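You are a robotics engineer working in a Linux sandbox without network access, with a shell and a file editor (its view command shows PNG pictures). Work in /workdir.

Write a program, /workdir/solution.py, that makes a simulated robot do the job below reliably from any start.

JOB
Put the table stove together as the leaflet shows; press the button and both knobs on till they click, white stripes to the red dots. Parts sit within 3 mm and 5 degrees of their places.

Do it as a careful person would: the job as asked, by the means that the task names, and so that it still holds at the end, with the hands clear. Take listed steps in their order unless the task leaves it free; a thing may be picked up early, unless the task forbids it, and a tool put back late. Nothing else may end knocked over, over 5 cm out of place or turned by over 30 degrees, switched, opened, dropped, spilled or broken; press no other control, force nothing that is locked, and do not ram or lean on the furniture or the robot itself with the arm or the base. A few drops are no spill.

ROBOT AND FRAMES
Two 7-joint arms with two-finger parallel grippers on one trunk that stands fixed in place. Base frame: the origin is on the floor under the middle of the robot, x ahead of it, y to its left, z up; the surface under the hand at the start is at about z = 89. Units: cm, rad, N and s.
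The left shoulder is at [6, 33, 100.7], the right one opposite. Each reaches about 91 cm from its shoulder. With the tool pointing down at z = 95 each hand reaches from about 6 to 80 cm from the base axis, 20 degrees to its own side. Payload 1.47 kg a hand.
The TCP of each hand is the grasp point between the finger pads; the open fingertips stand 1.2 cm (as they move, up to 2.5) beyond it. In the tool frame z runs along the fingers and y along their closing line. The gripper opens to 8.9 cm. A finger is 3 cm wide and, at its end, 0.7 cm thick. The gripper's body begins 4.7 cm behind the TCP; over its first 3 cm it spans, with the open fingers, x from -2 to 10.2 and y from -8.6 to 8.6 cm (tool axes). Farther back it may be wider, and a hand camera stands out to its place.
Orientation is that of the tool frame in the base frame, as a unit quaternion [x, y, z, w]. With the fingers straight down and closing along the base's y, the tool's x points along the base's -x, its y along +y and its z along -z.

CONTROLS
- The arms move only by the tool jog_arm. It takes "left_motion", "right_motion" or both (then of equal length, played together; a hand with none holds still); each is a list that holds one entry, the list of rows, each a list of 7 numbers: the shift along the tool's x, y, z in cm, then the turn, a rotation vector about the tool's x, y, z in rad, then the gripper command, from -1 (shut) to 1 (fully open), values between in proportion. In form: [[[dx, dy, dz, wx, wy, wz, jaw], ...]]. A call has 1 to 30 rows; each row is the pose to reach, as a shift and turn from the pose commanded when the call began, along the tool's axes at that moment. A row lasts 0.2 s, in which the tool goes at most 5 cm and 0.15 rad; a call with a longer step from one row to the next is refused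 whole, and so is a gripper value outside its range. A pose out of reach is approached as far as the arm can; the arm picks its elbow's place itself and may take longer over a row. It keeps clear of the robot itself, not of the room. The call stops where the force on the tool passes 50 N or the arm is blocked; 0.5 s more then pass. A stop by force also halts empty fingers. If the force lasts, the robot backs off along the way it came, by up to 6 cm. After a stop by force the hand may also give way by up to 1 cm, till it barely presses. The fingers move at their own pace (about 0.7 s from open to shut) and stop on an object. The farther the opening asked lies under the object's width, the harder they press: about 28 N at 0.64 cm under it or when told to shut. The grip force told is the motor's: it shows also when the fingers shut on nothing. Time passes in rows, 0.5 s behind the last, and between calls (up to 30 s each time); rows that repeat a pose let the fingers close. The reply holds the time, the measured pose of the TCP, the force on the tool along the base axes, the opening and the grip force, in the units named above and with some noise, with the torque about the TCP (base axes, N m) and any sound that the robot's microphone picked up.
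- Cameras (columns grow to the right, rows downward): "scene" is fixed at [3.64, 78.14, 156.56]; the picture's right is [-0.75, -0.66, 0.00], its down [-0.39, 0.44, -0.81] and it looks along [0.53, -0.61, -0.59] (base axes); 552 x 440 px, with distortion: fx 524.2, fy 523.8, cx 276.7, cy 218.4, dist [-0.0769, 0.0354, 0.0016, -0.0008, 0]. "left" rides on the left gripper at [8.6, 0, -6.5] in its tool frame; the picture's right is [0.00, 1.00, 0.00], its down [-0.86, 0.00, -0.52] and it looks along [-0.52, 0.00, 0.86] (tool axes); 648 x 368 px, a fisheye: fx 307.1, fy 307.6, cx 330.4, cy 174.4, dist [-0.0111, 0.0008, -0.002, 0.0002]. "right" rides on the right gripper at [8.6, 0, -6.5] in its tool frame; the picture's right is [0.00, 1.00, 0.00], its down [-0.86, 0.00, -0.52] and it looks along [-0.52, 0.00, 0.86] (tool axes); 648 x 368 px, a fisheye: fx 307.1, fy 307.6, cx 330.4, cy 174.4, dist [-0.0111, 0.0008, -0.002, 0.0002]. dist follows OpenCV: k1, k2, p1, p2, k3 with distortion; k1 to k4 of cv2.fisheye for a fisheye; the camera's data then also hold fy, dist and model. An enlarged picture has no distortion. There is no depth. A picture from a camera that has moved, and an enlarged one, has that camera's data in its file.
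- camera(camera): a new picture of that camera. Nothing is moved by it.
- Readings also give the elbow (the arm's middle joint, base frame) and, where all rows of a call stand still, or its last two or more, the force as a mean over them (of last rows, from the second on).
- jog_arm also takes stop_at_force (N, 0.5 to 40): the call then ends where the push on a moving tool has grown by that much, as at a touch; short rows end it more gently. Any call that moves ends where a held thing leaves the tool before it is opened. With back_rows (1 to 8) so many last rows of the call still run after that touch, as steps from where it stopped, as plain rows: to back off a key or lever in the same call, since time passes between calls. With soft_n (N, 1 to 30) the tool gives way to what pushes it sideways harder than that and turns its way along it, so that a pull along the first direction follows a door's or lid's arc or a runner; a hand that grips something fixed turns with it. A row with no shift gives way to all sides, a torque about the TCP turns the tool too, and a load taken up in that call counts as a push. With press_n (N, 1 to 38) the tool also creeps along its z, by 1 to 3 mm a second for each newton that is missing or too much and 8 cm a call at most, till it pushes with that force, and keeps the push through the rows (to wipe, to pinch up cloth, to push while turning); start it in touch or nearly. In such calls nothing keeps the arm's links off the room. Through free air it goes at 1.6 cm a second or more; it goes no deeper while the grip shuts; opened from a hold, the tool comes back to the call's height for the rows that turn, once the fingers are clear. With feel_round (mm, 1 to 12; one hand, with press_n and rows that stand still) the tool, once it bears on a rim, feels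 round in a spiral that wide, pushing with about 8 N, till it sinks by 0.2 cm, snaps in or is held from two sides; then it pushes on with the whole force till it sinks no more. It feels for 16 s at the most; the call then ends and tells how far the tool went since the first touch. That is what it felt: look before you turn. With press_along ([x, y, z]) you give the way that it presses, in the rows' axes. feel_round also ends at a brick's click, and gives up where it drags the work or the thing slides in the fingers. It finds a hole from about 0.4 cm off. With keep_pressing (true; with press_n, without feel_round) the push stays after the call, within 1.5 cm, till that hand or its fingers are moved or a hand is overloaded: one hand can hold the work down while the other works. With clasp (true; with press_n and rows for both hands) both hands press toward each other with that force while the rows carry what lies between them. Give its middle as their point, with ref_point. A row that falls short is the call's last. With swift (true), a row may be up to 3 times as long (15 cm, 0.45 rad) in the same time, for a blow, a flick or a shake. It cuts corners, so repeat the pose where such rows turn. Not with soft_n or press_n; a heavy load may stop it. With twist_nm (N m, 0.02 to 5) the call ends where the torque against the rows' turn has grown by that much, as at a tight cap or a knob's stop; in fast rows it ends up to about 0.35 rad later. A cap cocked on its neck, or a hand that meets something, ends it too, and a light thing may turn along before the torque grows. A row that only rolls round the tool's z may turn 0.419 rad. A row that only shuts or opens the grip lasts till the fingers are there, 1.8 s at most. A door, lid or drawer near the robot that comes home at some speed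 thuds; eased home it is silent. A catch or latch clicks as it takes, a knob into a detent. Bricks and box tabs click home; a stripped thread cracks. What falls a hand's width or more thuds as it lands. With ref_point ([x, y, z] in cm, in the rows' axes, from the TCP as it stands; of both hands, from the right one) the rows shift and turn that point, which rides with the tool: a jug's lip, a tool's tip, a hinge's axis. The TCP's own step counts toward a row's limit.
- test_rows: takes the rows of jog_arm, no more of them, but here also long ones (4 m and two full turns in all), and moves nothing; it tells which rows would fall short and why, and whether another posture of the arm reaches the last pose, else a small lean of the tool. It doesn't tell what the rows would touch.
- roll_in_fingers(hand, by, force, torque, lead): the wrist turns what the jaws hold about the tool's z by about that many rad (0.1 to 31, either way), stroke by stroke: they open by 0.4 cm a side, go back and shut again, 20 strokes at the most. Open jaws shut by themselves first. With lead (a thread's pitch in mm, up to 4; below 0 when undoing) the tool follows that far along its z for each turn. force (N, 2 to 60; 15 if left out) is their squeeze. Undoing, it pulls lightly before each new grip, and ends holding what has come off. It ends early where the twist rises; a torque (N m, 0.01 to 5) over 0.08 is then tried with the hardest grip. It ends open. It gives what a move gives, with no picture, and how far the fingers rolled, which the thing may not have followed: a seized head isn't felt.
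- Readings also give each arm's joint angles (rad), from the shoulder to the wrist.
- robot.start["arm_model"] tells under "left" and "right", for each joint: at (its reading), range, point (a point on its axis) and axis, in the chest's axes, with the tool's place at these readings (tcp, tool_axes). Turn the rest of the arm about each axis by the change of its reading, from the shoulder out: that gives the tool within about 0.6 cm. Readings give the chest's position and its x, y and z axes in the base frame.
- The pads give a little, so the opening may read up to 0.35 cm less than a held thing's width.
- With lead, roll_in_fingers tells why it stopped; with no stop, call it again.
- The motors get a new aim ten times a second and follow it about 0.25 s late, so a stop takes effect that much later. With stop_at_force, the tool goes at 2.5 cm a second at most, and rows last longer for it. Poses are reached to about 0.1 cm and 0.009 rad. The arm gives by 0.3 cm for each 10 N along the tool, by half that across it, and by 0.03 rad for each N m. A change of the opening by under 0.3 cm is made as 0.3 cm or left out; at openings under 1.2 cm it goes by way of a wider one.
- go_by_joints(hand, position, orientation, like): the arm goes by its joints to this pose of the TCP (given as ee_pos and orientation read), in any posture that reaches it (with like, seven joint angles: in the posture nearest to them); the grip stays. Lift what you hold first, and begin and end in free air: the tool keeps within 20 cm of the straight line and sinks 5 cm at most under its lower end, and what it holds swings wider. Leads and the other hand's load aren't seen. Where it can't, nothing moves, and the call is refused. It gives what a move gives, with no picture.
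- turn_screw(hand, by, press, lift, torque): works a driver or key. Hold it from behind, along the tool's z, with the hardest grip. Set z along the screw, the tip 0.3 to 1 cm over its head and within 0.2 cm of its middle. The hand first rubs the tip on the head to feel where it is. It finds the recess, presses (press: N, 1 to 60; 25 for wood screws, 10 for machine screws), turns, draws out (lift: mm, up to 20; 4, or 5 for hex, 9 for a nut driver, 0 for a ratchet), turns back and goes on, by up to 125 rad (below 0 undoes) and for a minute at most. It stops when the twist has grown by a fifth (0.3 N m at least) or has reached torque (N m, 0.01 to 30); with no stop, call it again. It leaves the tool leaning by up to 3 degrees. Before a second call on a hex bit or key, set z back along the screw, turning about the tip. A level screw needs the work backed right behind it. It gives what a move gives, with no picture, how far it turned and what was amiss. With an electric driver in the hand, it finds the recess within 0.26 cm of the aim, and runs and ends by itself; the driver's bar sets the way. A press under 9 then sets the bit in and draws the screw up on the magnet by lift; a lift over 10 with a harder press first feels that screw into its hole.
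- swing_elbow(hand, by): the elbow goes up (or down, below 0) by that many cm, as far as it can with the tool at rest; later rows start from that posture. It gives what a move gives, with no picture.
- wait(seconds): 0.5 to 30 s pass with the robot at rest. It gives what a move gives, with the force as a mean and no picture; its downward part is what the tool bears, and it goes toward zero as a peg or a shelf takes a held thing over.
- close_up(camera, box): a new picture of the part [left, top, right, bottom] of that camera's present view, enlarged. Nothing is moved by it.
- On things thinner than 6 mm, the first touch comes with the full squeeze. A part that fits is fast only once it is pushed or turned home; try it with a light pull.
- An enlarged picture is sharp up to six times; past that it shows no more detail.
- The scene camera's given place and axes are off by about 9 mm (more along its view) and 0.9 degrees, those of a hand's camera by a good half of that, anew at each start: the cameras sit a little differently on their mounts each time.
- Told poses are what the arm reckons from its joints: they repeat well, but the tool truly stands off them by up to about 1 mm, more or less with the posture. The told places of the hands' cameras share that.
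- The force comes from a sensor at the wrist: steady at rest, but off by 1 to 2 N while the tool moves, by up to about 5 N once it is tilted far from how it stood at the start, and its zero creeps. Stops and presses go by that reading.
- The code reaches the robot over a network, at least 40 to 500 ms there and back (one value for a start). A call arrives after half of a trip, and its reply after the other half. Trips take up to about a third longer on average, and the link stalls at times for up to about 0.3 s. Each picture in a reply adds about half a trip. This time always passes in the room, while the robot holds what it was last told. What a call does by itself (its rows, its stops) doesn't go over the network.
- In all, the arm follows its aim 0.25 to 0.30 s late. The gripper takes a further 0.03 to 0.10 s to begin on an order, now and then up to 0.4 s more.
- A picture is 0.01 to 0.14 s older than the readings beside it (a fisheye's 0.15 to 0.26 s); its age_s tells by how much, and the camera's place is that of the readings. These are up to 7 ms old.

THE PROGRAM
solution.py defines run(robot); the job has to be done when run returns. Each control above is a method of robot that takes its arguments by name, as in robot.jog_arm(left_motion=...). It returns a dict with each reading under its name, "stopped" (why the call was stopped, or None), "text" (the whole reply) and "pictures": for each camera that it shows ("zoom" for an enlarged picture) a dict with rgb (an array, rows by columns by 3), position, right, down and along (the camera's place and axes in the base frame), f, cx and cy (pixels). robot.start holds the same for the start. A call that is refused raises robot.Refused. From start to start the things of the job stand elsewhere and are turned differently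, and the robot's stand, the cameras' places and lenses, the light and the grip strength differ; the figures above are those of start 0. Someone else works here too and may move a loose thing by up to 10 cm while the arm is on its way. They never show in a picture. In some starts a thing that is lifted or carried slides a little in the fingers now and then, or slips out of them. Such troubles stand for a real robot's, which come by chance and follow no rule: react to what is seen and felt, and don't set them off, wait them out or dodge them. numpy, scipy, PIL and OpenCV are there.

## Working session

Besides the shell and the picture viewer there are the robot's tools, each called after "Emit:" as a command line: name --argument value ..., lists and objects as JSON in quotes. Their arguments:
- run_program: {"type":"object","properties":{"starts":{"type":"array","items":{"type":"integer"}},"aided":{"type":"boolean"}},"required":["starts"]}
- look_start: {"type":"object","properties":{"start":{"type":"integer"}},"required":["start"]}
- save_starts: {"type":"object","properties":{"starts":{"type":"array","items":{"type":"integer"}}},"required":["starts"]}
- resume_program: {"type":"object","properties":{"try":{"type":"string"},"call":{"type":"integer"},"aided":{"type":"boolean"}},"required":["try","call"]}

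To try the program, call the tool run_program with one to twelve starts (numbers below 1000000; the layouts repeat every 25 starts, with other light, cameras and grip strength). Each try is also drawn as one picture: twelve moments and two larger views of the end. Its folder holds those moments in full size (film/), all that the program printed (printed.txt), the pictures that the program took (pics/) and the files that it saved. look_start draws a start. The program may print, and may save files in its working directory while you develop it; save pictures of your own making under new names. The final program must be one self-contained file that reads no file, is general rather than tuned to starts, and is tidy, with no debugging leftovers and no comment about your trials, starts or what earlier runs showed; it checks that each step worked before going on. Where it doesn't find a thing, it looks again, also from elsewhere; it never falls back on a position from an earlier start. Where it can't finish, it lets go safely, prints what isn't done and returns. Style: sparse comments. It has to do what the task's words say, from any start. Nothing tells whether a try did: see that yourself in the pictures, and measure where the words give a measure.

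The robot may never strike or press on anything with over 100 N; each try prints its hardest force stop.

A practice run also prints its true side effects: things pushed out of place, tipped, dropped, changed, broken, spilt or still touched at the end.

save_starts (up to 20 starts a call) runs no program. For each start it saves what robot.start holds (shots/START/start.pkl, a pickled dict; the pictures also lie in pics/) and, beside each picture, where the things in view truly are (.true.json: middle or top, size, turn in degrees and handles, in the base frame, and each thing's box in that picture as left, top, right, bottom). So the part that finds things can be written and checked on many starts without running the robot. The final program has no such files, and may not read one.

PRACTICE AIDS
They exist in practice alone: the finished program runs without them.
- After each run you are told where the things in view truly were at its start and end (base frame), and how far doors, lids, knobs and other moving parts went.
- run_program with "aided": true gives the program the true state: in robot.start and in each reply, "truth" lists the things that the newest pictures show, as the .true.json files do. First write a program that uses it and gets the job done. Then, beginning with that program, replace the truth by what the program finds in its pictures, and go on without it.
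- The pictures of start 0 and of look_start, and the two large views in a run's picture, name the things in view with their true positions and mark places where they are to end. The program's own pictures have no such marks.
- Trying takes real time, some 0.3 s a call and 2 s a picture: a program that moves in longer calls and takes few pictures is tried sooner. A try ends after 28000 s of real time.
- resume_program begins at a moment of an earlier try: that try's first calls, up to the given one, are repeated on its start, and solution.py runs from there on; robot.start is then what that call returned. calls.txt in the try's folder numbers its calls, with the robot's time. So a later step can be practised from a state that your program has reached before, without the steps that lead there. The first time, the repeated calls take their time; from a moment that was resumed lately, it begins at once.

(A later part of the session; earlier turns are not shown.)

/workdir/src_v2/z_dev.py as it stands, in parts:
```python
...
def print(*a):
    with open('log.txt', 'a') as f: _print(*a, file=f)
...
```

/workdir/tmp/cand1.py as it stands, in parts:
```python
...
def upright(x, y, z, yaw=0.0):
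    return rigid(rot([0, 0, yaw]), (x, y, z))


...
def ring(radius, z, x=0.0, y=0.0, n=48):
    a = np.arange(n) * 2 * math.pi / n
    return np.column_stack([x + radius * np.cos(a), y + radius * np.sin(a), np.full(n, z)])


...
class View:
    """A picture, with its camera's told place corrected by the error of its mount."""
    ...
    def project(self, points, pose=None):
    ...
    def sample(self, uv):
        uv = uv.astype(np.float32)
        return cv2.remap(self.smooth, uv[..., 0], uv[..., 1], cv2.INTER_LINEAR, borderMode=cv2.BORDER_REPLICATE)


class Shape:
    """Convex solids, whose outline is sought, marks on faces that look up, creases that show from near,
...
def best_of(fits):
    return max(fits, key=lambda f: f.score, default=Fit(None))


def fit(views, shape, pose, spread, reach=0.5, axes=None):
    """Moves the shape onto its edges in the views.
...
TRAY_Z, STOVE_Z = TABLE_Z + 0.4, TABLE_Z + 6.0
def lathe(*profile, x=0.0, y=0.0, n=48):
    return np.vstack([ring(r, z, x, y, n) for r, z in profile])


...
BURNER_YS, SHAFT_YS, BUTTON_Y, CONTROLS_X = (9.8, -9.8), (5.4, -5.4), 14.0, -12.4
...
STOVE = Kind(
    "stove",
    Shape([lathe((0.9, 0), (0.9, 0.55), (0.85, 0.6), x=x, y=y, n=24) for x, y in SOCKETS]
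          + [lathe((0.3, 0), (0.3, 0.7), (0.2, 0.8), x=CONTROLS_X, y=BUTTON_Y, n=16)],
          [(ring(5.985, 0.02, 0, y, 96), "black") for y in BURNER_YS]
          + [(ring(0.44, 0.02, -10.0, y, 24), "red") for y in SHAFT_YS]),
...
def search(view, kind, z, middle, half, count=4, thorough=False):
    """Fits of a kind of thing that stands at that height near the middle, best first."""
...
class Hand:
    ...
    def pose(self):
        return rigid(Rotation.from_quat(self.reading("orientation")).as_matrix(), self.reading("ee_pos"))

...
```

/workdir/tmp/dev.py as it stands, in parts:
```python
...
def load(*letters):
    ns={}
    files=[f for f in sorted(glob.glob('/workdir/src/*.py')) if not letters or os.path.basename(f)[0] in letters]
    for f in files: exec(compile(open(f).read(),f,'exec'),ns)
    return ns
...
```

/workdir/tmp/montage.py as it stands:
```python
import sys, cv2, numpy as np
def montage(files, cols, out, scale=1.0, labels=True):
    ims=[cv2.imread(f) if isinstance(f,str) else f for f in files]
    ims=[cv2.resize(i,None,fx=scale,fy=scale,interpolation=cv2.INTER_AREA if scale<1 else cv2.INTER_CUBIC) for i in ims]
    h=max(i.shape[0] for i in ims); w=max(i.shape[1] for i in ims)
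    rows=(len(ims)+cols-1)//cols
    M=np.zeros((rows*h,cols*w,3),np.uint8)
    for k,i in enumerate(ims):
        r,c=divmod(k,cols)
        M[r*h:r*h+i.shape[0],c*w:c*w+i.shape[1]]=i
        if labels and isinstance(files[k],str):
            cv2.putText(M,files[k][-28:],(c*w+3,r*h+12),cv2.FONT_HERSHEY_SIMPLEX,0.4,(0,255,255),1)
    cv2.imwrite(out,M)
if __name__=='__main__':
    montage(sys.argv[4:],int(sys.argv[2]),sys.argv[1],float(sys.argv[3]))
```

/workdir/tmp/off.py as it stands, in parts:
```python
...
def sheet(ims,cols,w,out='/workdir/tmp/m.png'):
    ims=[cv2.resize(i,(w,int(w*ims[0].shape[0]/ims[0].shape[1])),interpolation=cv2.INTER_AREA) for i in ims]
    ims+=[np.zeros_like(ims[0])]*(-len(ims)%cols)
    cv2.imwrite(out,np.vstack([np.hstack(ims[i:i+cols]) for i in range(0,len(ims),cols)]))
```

View /workdir/runs/023_start15/film.png

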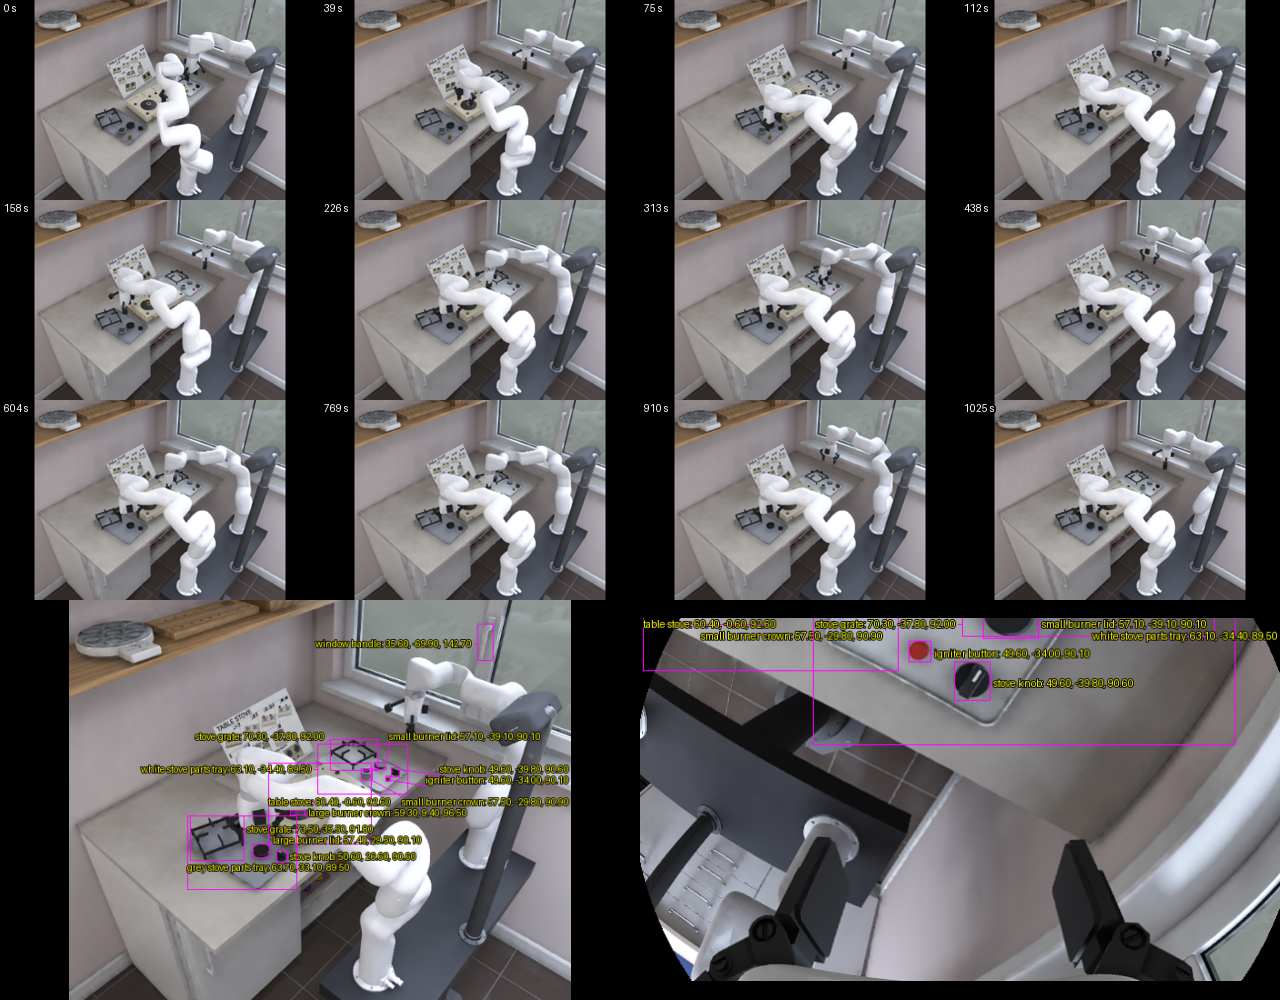

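```bash
cd /workdir && ls runs/023_start15/pics | head -40 && python3 tmp/montage.py tmp/m.png 3 0.8 $(ls runs/023_start15/pics/*zoom.png | head -6)
```

```text
000_left.json
000_left.png
000_right.json
000_right.png
000_scene.json
000_scene.png
007_zoom.json
007_zoom.png
011_zoom.json
011_zoom.png
016_zoom.json
016_zoom.png
020_zoom.json
020_zoom.png
023_zoom.json
023_zoom.png
030_zoom.json
030_zoom.png
034_zoom.json
034_zoom.png
039_zoom.json
039_zoom.png
043_zoom.json
043_zoom.png
046_zoom.json
046_zoom.png
051_left.json
051_left.png
056_zoom.json
056_zoom.png
060_zoom.json
060_zoom.png
067_zoom.json
067_zoom.png
069_zoom.json
069_zoom.png
070_zoom.json
070_zoom.png
078_zoom.json
078_zoom.png
```

View /workdir/tmp/m.png

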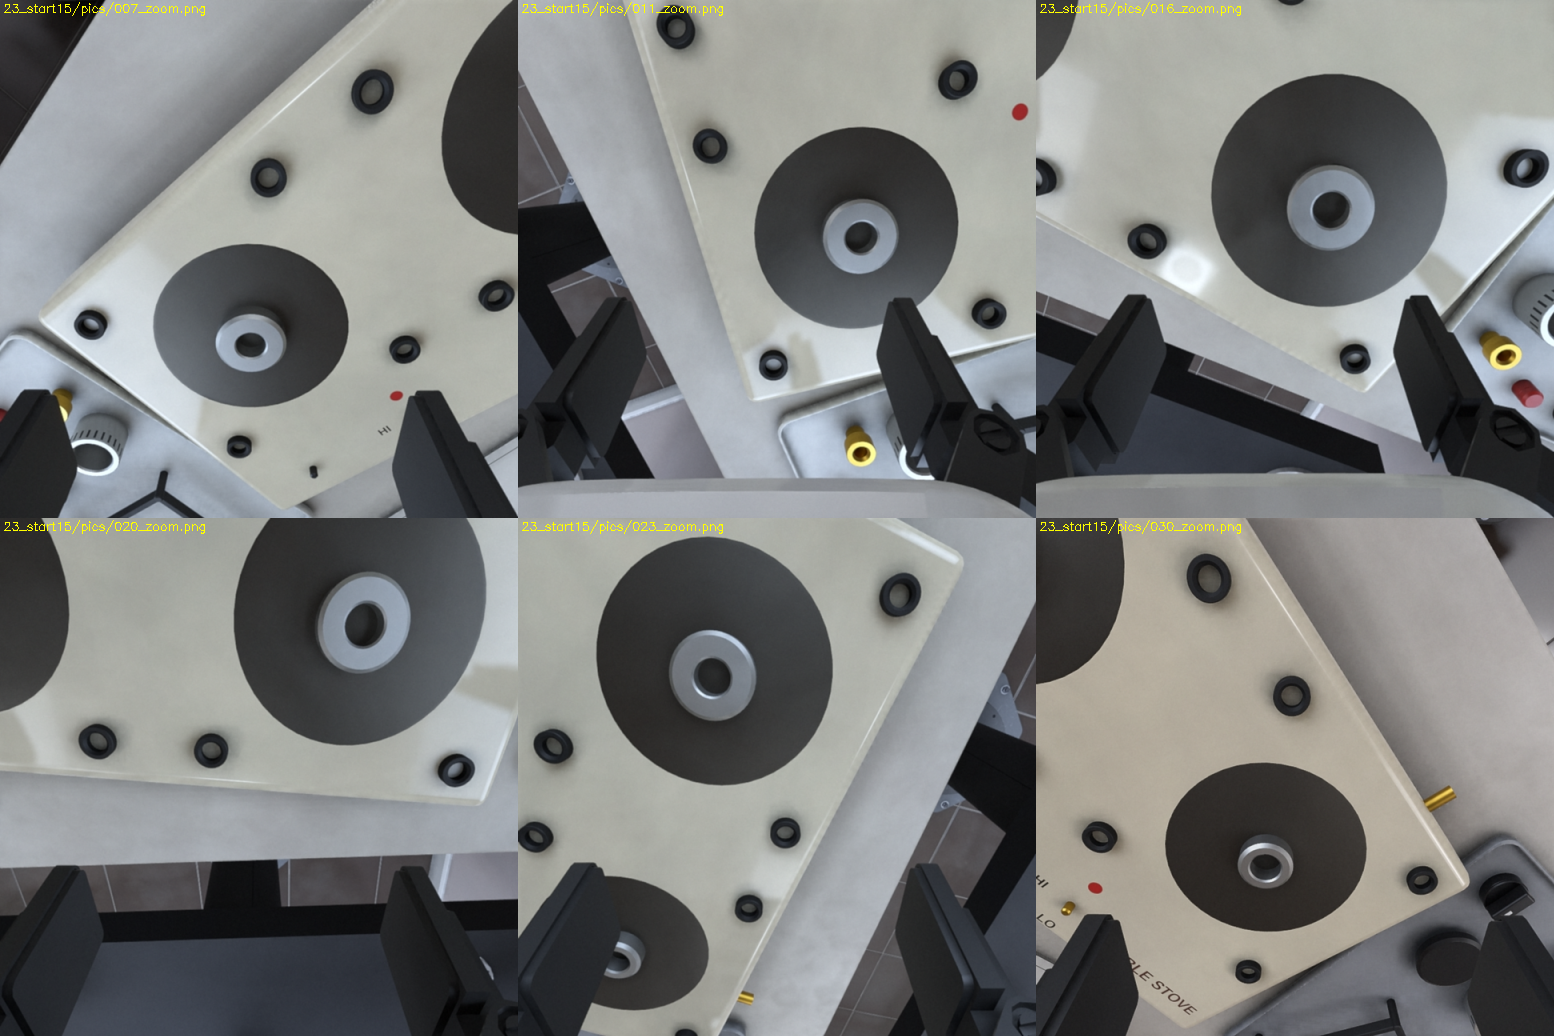

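View /workdir/runs/024_start15/pics/000_scene.png

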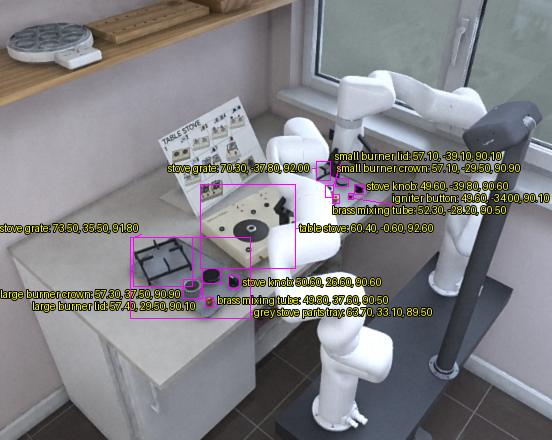

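```bash
cd /workdir && cat tmp/lay.py; ls shots; python3 tmp/lay.py 2>&1 | head -60; cat tmp/dev.py tmp/off.py tmp/ed.py
```

```text
from dev import *
import json
def truth(s):
    T={}
    for c in ['scene','left','right']:
        for t in json.load(open(f'/workdir/shots/{s}/pics/000_{c}.true.json'))['things']: T[(t['name'],tuple(t['centre']))]=t
    return list(T.values())
if __name__=='__main__':
  for s in range(12):
    T=truth(s); d=pickle.load(open(f'/workdir/shots/{s}/start.pkl','rb'))
    st=[t for t in T if t['name']=='table stove'][0]
    print(s,'stove',st['centre'],st['yaw'],'L',d['left_ee_pos'],d['left_orientation'],'R',d['right_ee_pos'],d['right_orientation'],d['chest position'])
    for sg in (1,-1):
        print('    ',' '.join(f"{t['name'].split()[-1]}({t['centre'][0]:.0f},{t['centre'][1]:.0f},{t['yaw']:.0f})" for t in sorted(T,key=lambda t:t['name'].split()[-1]) if t is not st and (t['centre'][1]-st['centre'][1])*sg>0))
0
1
10
11
2
3
4
5
6
7
8
9
0 stove [54.3, 8.6, 92.6] -91.0 L [31.05, 23.84, 126.07] [0.0, 1.0, 0.0, 0.0] R [38.35, -7.97, 119.64] [0.0, 1.0, 0.0, 0.0] [-0.01, 0.01, 100.72]
     crown(52,46,-90) grate(72,44,166) knob(44,36,-90) lid(55,37,111) tube(44,46,-90)
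     button(42,-24,-90) crown(50,-19,-90) grate(70,-26,-159) knob(42,-30,-90) lid(50,-29,-90) tray(56,-24,-90) tube(40,-19,-174)
1 stove [63.9, 9.1, 92.6] -86.0 L [31.28, 23.53, 119.81] [0.0, 1.0, 0.0, 0.0] R [37.91, -9.82, 121.78] [0.0, 1.0, 0.0, 0.0] [-0.01, 0.0, 100.7]
     crown(60,48,-95) grate(76,45,-23) knob(51,38,-95) lid(59,38,-95) tube(52,49,-95)
     button(51,-26,-84) crown(58,-21,-84) grate(82,-26,74) knob(52,-32,-84) lid(59,-30,-84) tray(64,-25,-84) tube(53,-19,106)
2 stove [58.0, 9.5, 92.6] -94.0 L [27.88, 27.53, 123.61] [0.0, 1.0, 0.001, 0.0] R [45.88, -6.01, 120.94] [0.0, 1.0, 0.0, 0.0] [0.01, -0.01, 100.69]
     crown(48,49,-92) grate(68,40,-96) knob(40,39,-92) lid(49,40,70) tube(41,50,-92)
     button(43,-24,-88) crown(49,-19,-17) grate(70,-25,136) knob(44,-30,-88) lid(51,-29,-88) tray(57,-24,-88) tube(43,-19,-88)
3 stove [60.7, -6.5, 92.6] -90.0 L [37.31, 11.81, 118.65] [0.001, 1.0, 0.0, 0.0] R [37.17, -12.34, 116.57] [0.0, 1.0, 0.0, 0.0] [0.0, -0.01, 100.71]
     crown(54,33,-87) grate(72,26,74) knob(47,22,-87) lid(56,23,133) tray(60,28,-87) tube(46,33,-87)
     button(49,-42,-85) crown(58,-37,-85) grate(70,-40,-85) knob(49,-48,-85) lid(57,-46,-85) tube(50,-34,-70)
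4 stove [61.7, 9.6, 92.6] -95.0 L [31.21, 23.68, 119.68] [0.0, 1.0, 0.0, 0.0] R [38.88, -4.79, 120.75] [0.0, 1.0, 0.0, 0.0] [0.0, 0.0, 100.72]
     crown(62,48,-91) grate(79,43,-21) knob(54,38,-91) lid(62,39,-91) tube(55,49,-91)
     button(53,-24,-91) crown(58,-18,1) grate(82,-26,-45) knob(53,-30,-91) lid(60,-29,-91) tube(53,-19,-91)
5 stove [59.6, 4.3, 92.6] -86.0 L [31.92, 22.69, 118.03] [0.0, 1.0, 0.0, 0.0] R [45.75, -7.02, 116.28] [-0.001, 1.0, 0.0, 0.0] [0.02, -0.01, 100.7]
     crown(54,41,-90) grate(76,36,-106) knob(47,31,-90) lid(55,33,-178) tray(60,36,-90) tube(47,42,-90)
     button(48,-31,-85) crown(55,-26,-85) grate(70,-31,30) knob(49,-37,-85) lid(56,-35,-85) tray(62,-30,-85) tube(47,-22,-161)
6 stove [57.2, 3.4, 92.6] -94.0 L [32.08, 22.5, 116.52] [0.0, 1.0, 0.0, 0.0] R [37.42, -11.58, 120.4] [0.0, 1.0, 0.0, 0.0] [-0.03, 0.01, 100.69]
     crown(55,43,-87) grate(78,39,55) knob(48,32,-87) lid(55,36,-2) tray(61,39,-87) tube(48,43,-87)
     button(50,-30,-87) crown(55,-25,-177) grate(72,-32,-136) knob(50,-36,-87) lid(58,-35,-87) tray(64,-30,-87) tube(48,-22,164)
7 stove [65.6, -1.8, 92.6] -94.0 L [33.84, 19.74, 122.57] [0.0, 1.0, 0.0, 0.0] R [38.09, -9.09, 122.17] [0.0, 1.0, 0.0, 0.0] [-0.0, 0.0, 100.7]
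     crown(60,38,-94) grate(77,36,-26) knob(52,28,-94) lid(60,28,-94) tube(53,39,-94)
     button(53,-36,-87) crown(60,-31,-87) grate(78,-38,-160) knob(53,-41,-87) lid(60,-40,-87) tube(51,-29,90)
8 stove [65.5, 4.0, 92.6] -90.0 L [34.24, 19.01, 122.53] [0.0, 1.0, 0.0, 0.0] R [38.2, -8.55, 119.47] [0.0, 1.0, 0.0, 0.001] [-0.0, -0.0, 100.71]
     crown(59,43,-91) grate(74,37,-134) knob(52,33,-91) lid(59,33,-91) tube(52,44,-91)
     button(52,-29,-90) crown(62,-26,89) grate(78,-33,-58) knob(52,-34,-90) lid(60,-34,-90) tube(48,-27,-86)
9 stove [62.4, 14.9, 92.6] -91.0 L [29.0, 26.34, 120.94] [0.0, 1.0, -0.001, 0.0] R [31.72, -4.51, 126.48] [0.0, 1.0, 0.0, 0.0] [0.01, -0.01, 100.72]
     crown(54,53,-94) grate(71,45,-17) knob(46,43,-94) lid(55,44,-66) tube(47,54,-94)
     button(47,-19,-90) crown(56,-15,-49) grate(68,-19,-90) knob(47,-24,-90) lid(54,-24,-90) tube(43,-8,-73)
10 stove [67.2, 8.1, 92.6] -93.0 L [30.51, 24.58, 122.62] [-0.001, 1.0, 0.0, 0.0] R [31.89, -2.77, 118.17] [0.0, 1.0, -0.001, 0.001] [-0.01, 0.0, 100.69]
     crown(58,47,-92) grate(81,43,53) knob(50,37,-92) lid(65,37,82) tube(51,48,-92)
     button(51,-28,-85) crown(63,-20,-146) grate(79,-28,-45) knob(52,-34,-85) lid(59,-33,-85) tube(48,-11,60)
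11 stove [62.3, 9.1, 92.6] -97.0 L [30.45, 24.66, 126.14] [-0.001, 1.0, 0.0, 0.001] R [38.8, -5.2, 121.02] [0.0, 1.0, 0.0, -0.001] [0.02, 0.01, 100.7]
     crown(53,48,-94) grate(69,46,45) knob(45,39,-94) lid(53,40,167) tube(46,50,-94)
     button(46,-24,-91) crown(53,-21,81) grate(74,-27,-107) knob(46,-30,-91) lid(53,-29,-91) tray(59,-24,-91) tube(47,-18,26)
import sys,pickle,glob,os
sys.path.insert(0,'/workdir/tmp')
import numpy as np, cv2
np.set_printoptions(precision=3,suppress=True,linewidth=170)
def load(*letters):
    ns={}
    files=[f for f in sorted(glob.glob('/workdir/src/*.py')) if not letters or os.path.basename(f)[0] in letters]
    for f in files: exec(compile(open(f).read(),f,'exec'),ns)
    return ns
def draw(ns,view,items,scale=1,gamma=0.7,crop=None):
    im=((view.rgb[:,:,::-1]/255.0)**gamma*255).astype(np.uint8)
    im=cv2.resize(im,None,fx=scale,fy=scale,interpolation=cv2.INTER_CUBIC)
    alluv=[]
    for it in items:
        shape,pose=it[:2]; covers=it[2] if len(it)>2 else ()
        p,n,t=ns['outline'](view,shape,pose,covers)
        if not len(p): continue
        uv=(view.project(ns['apply'](pose,p))+0.5)*scale-0.5; alluv.append(uv)
        for u in uv: cv2.circle(im,(int(u[0]*16),int(u[1]*16)),12,(0,255,0),-1,cv2.LINE_AA,4)
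    if crop and alluv:
        uv=np.vstack(alluv); c=(uv.min(0)+uv.max(0))/2; h=(uv.max(0)-uv.min(0)).max()*0.65
        M=np.array([[crop/2/h,0,crop/2-c[0]*crop/2/h],[0,crop/2/h,crop/2-c[1]*crop/2/h]])
        im=cv2.warpAffine(im,M,(crop,crop),flags=cv2.INTER_CUBIC)
    return im
from dev import *
from montage import montage
ns=load(*'abcdefgh'); globals().update({k:v for k,v in ns.items() if not k.startswith('__')})
ns['note']=lambda *a:None
KINDS={k.name:k for k in (TUBE,*CROWNS,*LIDS,GRATE,KNOB,BUTTON)}
def kind_of(t):
    n=t['name']; w=n.split()
    return KINDS.get(w[0]+' '+w[-1]) or KINDS.get(w[-1])
def recs(pat='011_*'):
    for f in sorted(glob.glob(f'/workdir/runs/{pat}/recs.pkl')):
        for j,r in enumerate(pickle.load(open(f,'rb'))):
            r['id']=f.split('/')[-2].split('start')[1]+f'.{j}'; yield r
def view_of(r):
    v=View.__new__(View); d=dict(r['view']); v.rgb=cv2.imdecode(d.pop('png'),1); v.__dict__.update(d)
    v.smooth=cv2.GaussianBlur(v.rgb.astype(np.float32),(0,0),0.8 if v.fisheye else 1.2); return v
def true_pose(t):
    k=kind_of(t); return upright(*t['centre'][:2],t['centre'][2]-k.shape.middle[2],np.radians(t['yaw']+90))
def pic(view,items,name='',crop=None):
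    im=((view.rgb[:,:,::-1]/255.0)**0.7*255).astype(np.uint8); k=2 if view.fisheye else 1
    if crop is not None and view.fisheye: k=5
    im=cv2.resize(im,None,fx=k,fy=k,interpolation=cv2.INTER_CUBIC)
    for shape,pose,*rest in items:
        p=outline(view,shape,pose)[0]
        if len(p):
            uv=(view.project(apply(pose,p))+0.5)*k-0.5
            for u in uv[::1 if view.fisheye else 2]: cv2.circle(im,(int(u[0]*16),int(u[1]*16)),12,(0,255,0),-1,cv2.LINE_AA,4)
            if rest: cv2.putText(im,rest[0],tuple(int(v) for v in uv.mean(0)),0,0.5,(0,255,255),1)
    if crop is not None:
        c=view.project(crop)[0]*k; im=cv2.getRectSubPix(im,(400,400),(float(c[0]),float(c[1])))
    cv2.putText(im,name,(4,22),0,0.8,(0,255,255),2); return im
def sheet(ims,cols,w,out='/workdir/tmp/m.png'):
    ims=[cv2.resize(i,(w,int(w*ims[0].shape[0]/ims[0].shape[1])),interpolation=cv2.INTER_AREA) for i in ims]
    ims+=[np.zeros_like(ims[0])]*(-len(ims)%cols)
    cv2.imwrite(out,np.vstack([np.hstack(ims[i:i+cols]) for i in range(0,len(ims),cols)]))
def sub(f,a,b):
    f='/workdir/src/'+[n for n in __import__('os').listdir('/workdir/src') if n[0]==f][0]
    s=open(f).read(); assert s.count(a)==1,(f,a,s.count(a)); open(f,'w').write(s.replace(a,b))
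```

```bash
cd /workdir && python3 tmp/montage.py tmp/m.png 2 1.2 runs/023_start15/pics/000_left.png runs/023_start15/pics/000_right.png shots/10/pics/000_left.png shots/10/pics/000_right.png; python3 - <<'E'
import json
for c in ['scene','left','right']:
    print([t['name'] for t in json.load(open(f'/workdir/shots/10/pics/000_{c}.true.json'))['things']])
E
cat runs/023_start15/pics/000_right.json
```

```text
['table stove', 'brass mixing tube', 'large burner crown', 'large burner lid', 'stove grate', 'brass mixing tube', 'small burner crown', 'small burner lid', 'stove grate', 'stove knob', 'stove knob', 'igniter button']
['table stove', 'brass mixing tube', 'large burner crown', 'large burner lid', 'stove grate', 'brass mixing tube', 'small burner crown', 'small burner lid', 'stove grate', 'stove knob', 'stove knob', 'igniter button']
['table stove', 'brass mixing tube', 'large burner crown', 'large burner lid', 'stove grate', 'brass mixing tube', 'small burner crown', 'small burner lid', 'stove grate', 'stove knob', 'stove knob', 'igniter button']
{"position": [29.38, -9.49, 126.23], "right": [0.0, 1.0, -0.0002], "down": [0.8557, 0.0002, 0.5174], "along": [0.5174, -0.0002, -0.8557], "f": 307.1, "cx": 330.4, "cy": 174.4, "fy": 307.6, "dist": [-0.0111, 0.0008, -0.002, 0.0002], "model": "fisheye", "age_s": 0.21}
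```

View /workdir/tmp/m.png

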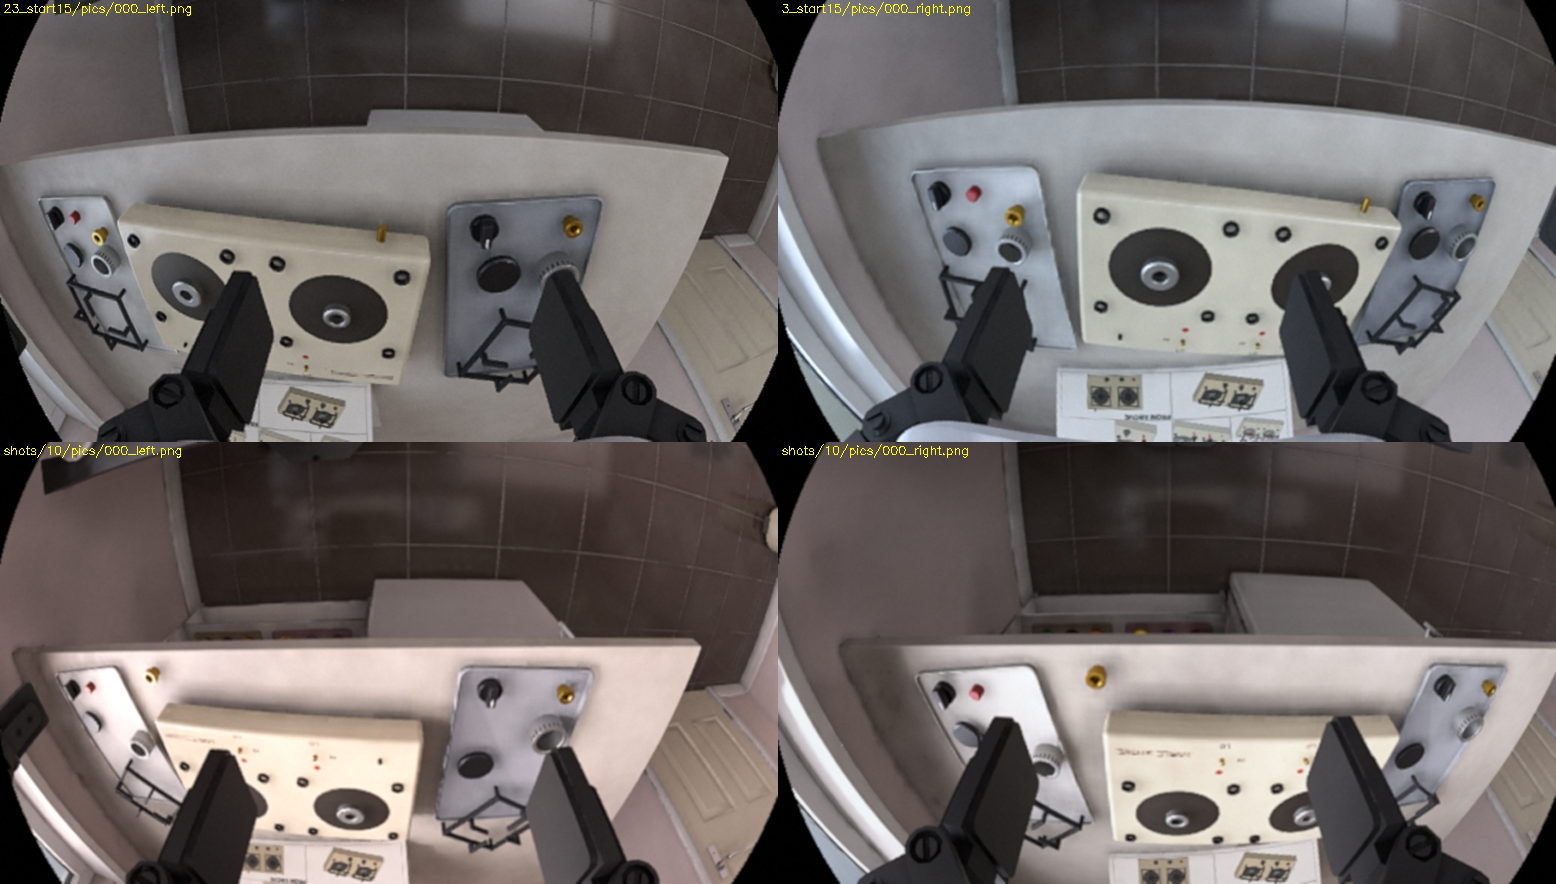

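```bash
cd /workdir/tmp && cat > lf.py <<'E'
from off import *
import json
from PIL import Image
def load_pic(f):
    d=json.load(open(f+'.json')); d['rgb']=np.array(Image.open(f+'.png').convert('RGB')); return d
def ortho(v,z,xs,ys):
    g=np.stack(np.broadcast_arrays(xs[:,None],ys[None,:],z),-1).reshape(-1,3)
    uv=v.project(g).reshape(len(xs),len(ys),2)
    im=v.sample(uv)[::-1,::-1,::-1].astype(np.uint8).copy()
    for x in range(int(xs[0])//10*10+10,int(xs[-1]),10):
        r=int((xs[-1]-x)/(xs[1]-xs[0])); cv2.line(im,(0,r),(im.shape[1],r),(0,200,0),1); cv2.putText(im,str(x),(2,r),0,0.5,(0,255,255),1)
    for y in range(int(ys[0])//10*10+10,int(ys[-1]),10):
        c=int((ys[-1]-y)/(ys[1]-ys[0])); cv2.line(im,(c,0),(c,im.shape[0]),(0,200,0),1); cv2.putText(im,str(y),(c,12),0,0.5,(0,255,255),1)
    return im
if __name__=='__main__':
    ims=[]
    for f in ['/workdir/runs/023_start15/pics/000_right','/workdir/shots/3/pics/000_right','/workdir/shots/2/pics/000_right','/workdir/shots/5/pics/000_right']:
        ims.append(ortho(View(load_pic(f)),89.0,np.arange(30,100,0.125),np.arange(-45,45,0.125)))
    sheet(ims,2,720)
    d=load_pic('/workdir/runs/023_start15/pics/000_scene')
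    im=cv2.resize(d['rgb'][80:240,140:300,::-1],None,fx=5,fy=5,interpolation=cv2.INTER_CUBIC); cv2.imwrite('m1.png',im); print({k:v for k,v in d.items() if k!='rgb'})
E
python3 lf.py
```

```text
{'position': [-34.75, 106.17, 208.03], 'right': [-0.7587, -0.6514, 0.0], 'down': [-0.4035, 0.4699, -0.7851], 'along': [0.5114, -0.5957, -0.6194], 'f': 541.2, 'cx': 276.7, 'cy': 218.4, 'fy': 540.7, 'dist': [-0.0769, 0.0354, 0.0016, -0.0008, 0], 'model': 'radial', 'age_s': 0.032}
```

View /workdir/tmp/m.png

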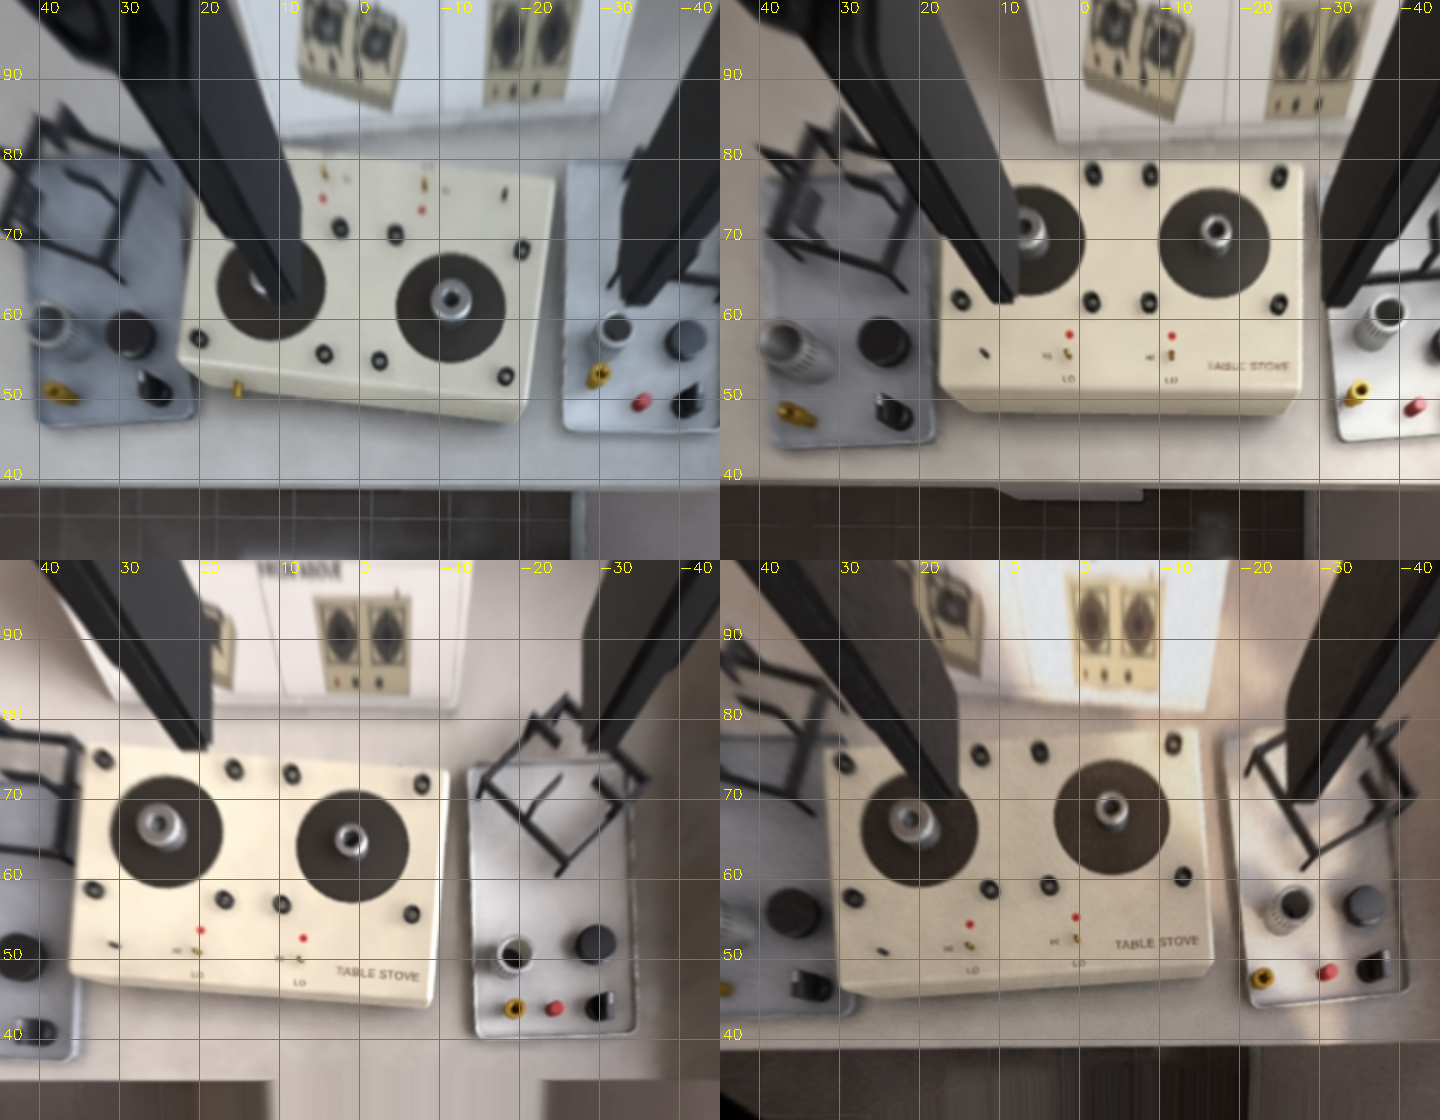

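View /workdir/tmp/m1.png

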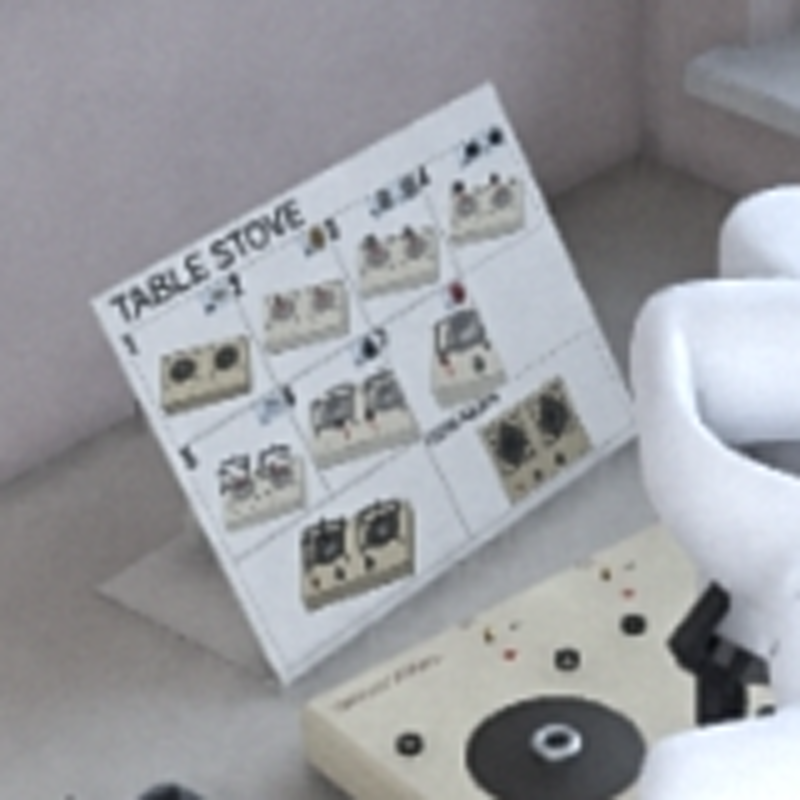

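```bash
cd /workdir/tmp && cat > lf2.py <<'E'
from lf import *
d=load_pic('/workdir/runs/023_start15/pics/000_scene')
K=np.array([[d['f'],0,d['cx']],[0,d['fy'],d['cy']],[0,0,1]]); R=np.column_stack([d['right'],d['down'],d['along']]); o=np.array(d['position'])
def ray(u,v):
    p=cv2.undistortPoints(np.array([[[u,v]]],float),K,np.array(d['dist']))[0,0]; return R@np.array([*p,1])
def onz(uv,z): r=ray(*uv); return o+r*(z-o[2])/r[2]
bl=onz((197,217.6),89); bb=onz((159.4,198.4),89); print(bl,bb)
for z in range(105,125,2): print(z,onz((159,140.4),z),onz((238,96.4),z))
E
python3 lf2.py
```

```text
[85.373  9.831 89.   ] [104.687  11.072  89.   ]
105 [115.229  -0.133 105.   ] [118.727 -46.864 105.   ]
107 [112.317   1.93  107.   ] [115.748 -43.893 107.   ]
109 [109.406   3.994 109.   ] [112.769 -40.922 109.   ]
111 [106.495   6.057 111.   ] [109.789 -37.952 111.   ]
113 [103.583   8.121 113.   ] [106.81  -34.981 113.   ]
115 [100.672  10.184 115.   ] [103.831 -32.01  115.   ]
117 [ 97.761  12.248 117.   ] [100.852 -29.04  117.   ]
119 [ 94.849  14.311 119.   ] [ 97.872 -26.069 119.   ]
121 [ 91.938  16.375 121.   ] [ 94.893 -23.098 121.   ]
123 [ 89.027  18.438 123.   ] [ 91.914 -20.128 123.   ]
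```

```bash
cd /workdir && cp -r src src_v3
cd tmp && cat > ev_face.py <<'E'
from lf import *
from multiprocessing import Pool
HT=upright(0,0,0,np.pi)
dots=[(ring(0.44, 0.02, -10.0, y, 24), "red") for y in SHAFT_YS]
A=Shape([lathe((r,0),(r,1.1),(r-.1,1.2),y=y) for r,y in zip((2.1,1.6),BURNER_YS)],dots,tone="white")
B=Shape([],dots+[(ring(r-.05,1.2,0,y),"white") for r,y in zip((2.1,1.6),BURNER_YS)])
def one(f):
    v=View(load_pic(f))
    fs=[x for x in search(v, STOVE, STOVE_Z, (60, 0), (25, 32), 3) if x.shown>(0.5 if v.fisheye else 0.1)]
    b=best_of(fs)
    if b.pose is None or b.score<0.6: return f,None
    p=b.pose@HT if 'start15' in f else b.pose
    return f,[b.score]+[fit([v],S,w,[.05,.05,.05,0,0,0],0.1).score for S in (A,B) for w in (p,p@HT)]
if __name__=='__main__':
    fs=[]
    for d in sorted(glob.glob('/workdir/runs/02[0-3]_start*')):
        fs+=[d+'/pics/000_left',d+'/pics/000_right']+[f[:-4] for f in sorted(glob.glob(d+'/pics/*_zoom.png'))[:10]]
    fs=[f for f in fs if os.path.exists(f+'.png')]
    with Pool(8) as p: R=p.map(one,fs)
    for tag in ('000_','zoom'):
        a=np.array([r for f,r in R if r and tag in f]); print(tag,len(a),'of',sum(tag in f for f,r in R))
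        for k in (1,3):
            m=a[:,k]-a[:,k+1]; print('  true',np.percentile(a[:,k],[0,5,50]),'false',np.percentile(a[:,k+1],[50,95,100]),'margin',np.sort(m)[:6])
E
nproc; time python3 ev_face.py
```

```text
2
000_ 32 of 32
  true [0.385 0.4   0.62 ] false [0.081 0.195 0.265] margin [0.289 0.297 0.3   0.318 0.338 0.343]
  true [0.405 0.425 0.701] false [0.138 0.278 0.467] margin [0.204 0.289 0.36  0.371 0.39  0.394]
zoom 160 of 160
  true [0.    0.    0.759] false [0.    0.705 0.85 ] margin [-0.85  -0.784 -0.774 -0.758 -0.734 -0.729]
  true [0.    0.    0.649] false [0.    0.47  0.708] margin [-0.708 -0.7   -0.657 -0.56  -0.529 -0.521]
real	0m40.780s
user	1m19.465s
sys	0m0.985s
```

```bash
cd /workdir/tmp && cat > ev_face2.py <<'E'
from ev_face import *
def two(d):
    vs=[View(load_pic(d+'/pics/000_'+c)) for c in ('left','right')]
    s=best_of([x for v in vs for x in search(v, STOVE, STOVE_Z, (60, 0), (25, 32), 3) if x.shown>0.5]).pose
    out=[]
    for f in sorted(glob.glob(d+'/pics/*_zoom.png'))[:10]:
        v=View(load_pic(f[:-4]))
        b=best_of(search(v,STOVE,STOVE_Z,s[:2,3],(3,3),2))
        p=b.pose@HT if 'start15' in f else b.pose
        out.append([b.score]+[fit([v],S,w,[.05,.05,.05,0,0,0],0.1).score for S in (A,B) for w in (p,p@HT)])
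    return out
if __name__=='__main__':
    with Pool(2) as p: R=p.map(two,[d for d in sorted(glob.glob('/workdir/runs/02[0-3]_start*')) if os.path.exists(d+'/pics/000_left.png')])
    a=np.array(sum(R,[])); print(len(a),a[:,0].min())
    for k in (1,3):
        m=a[:,k]-a[:,k+1]; print('  true',np.percentile(a[:,k],[0,5,50]),'false',np.percentile(a[:,k+1],[50,95,100]),'margin',np.sort(m)[:6])
E
time python3 ev_face2.py
```

```text
160 0.8059142145825698
  true [0.36  0.544 0.764] false [0.    0.11  0.182] margin [0.349 0.398 0.444 0.462 0.49  0.492]
  true [0.3   0.449 0.648] false [0.    0.047 0.087] margin [0.293 0.299 0.3   0.368 0.378 0.388]
real	0m16.648s
user	0m32.133s
sys	0m0.324s
```

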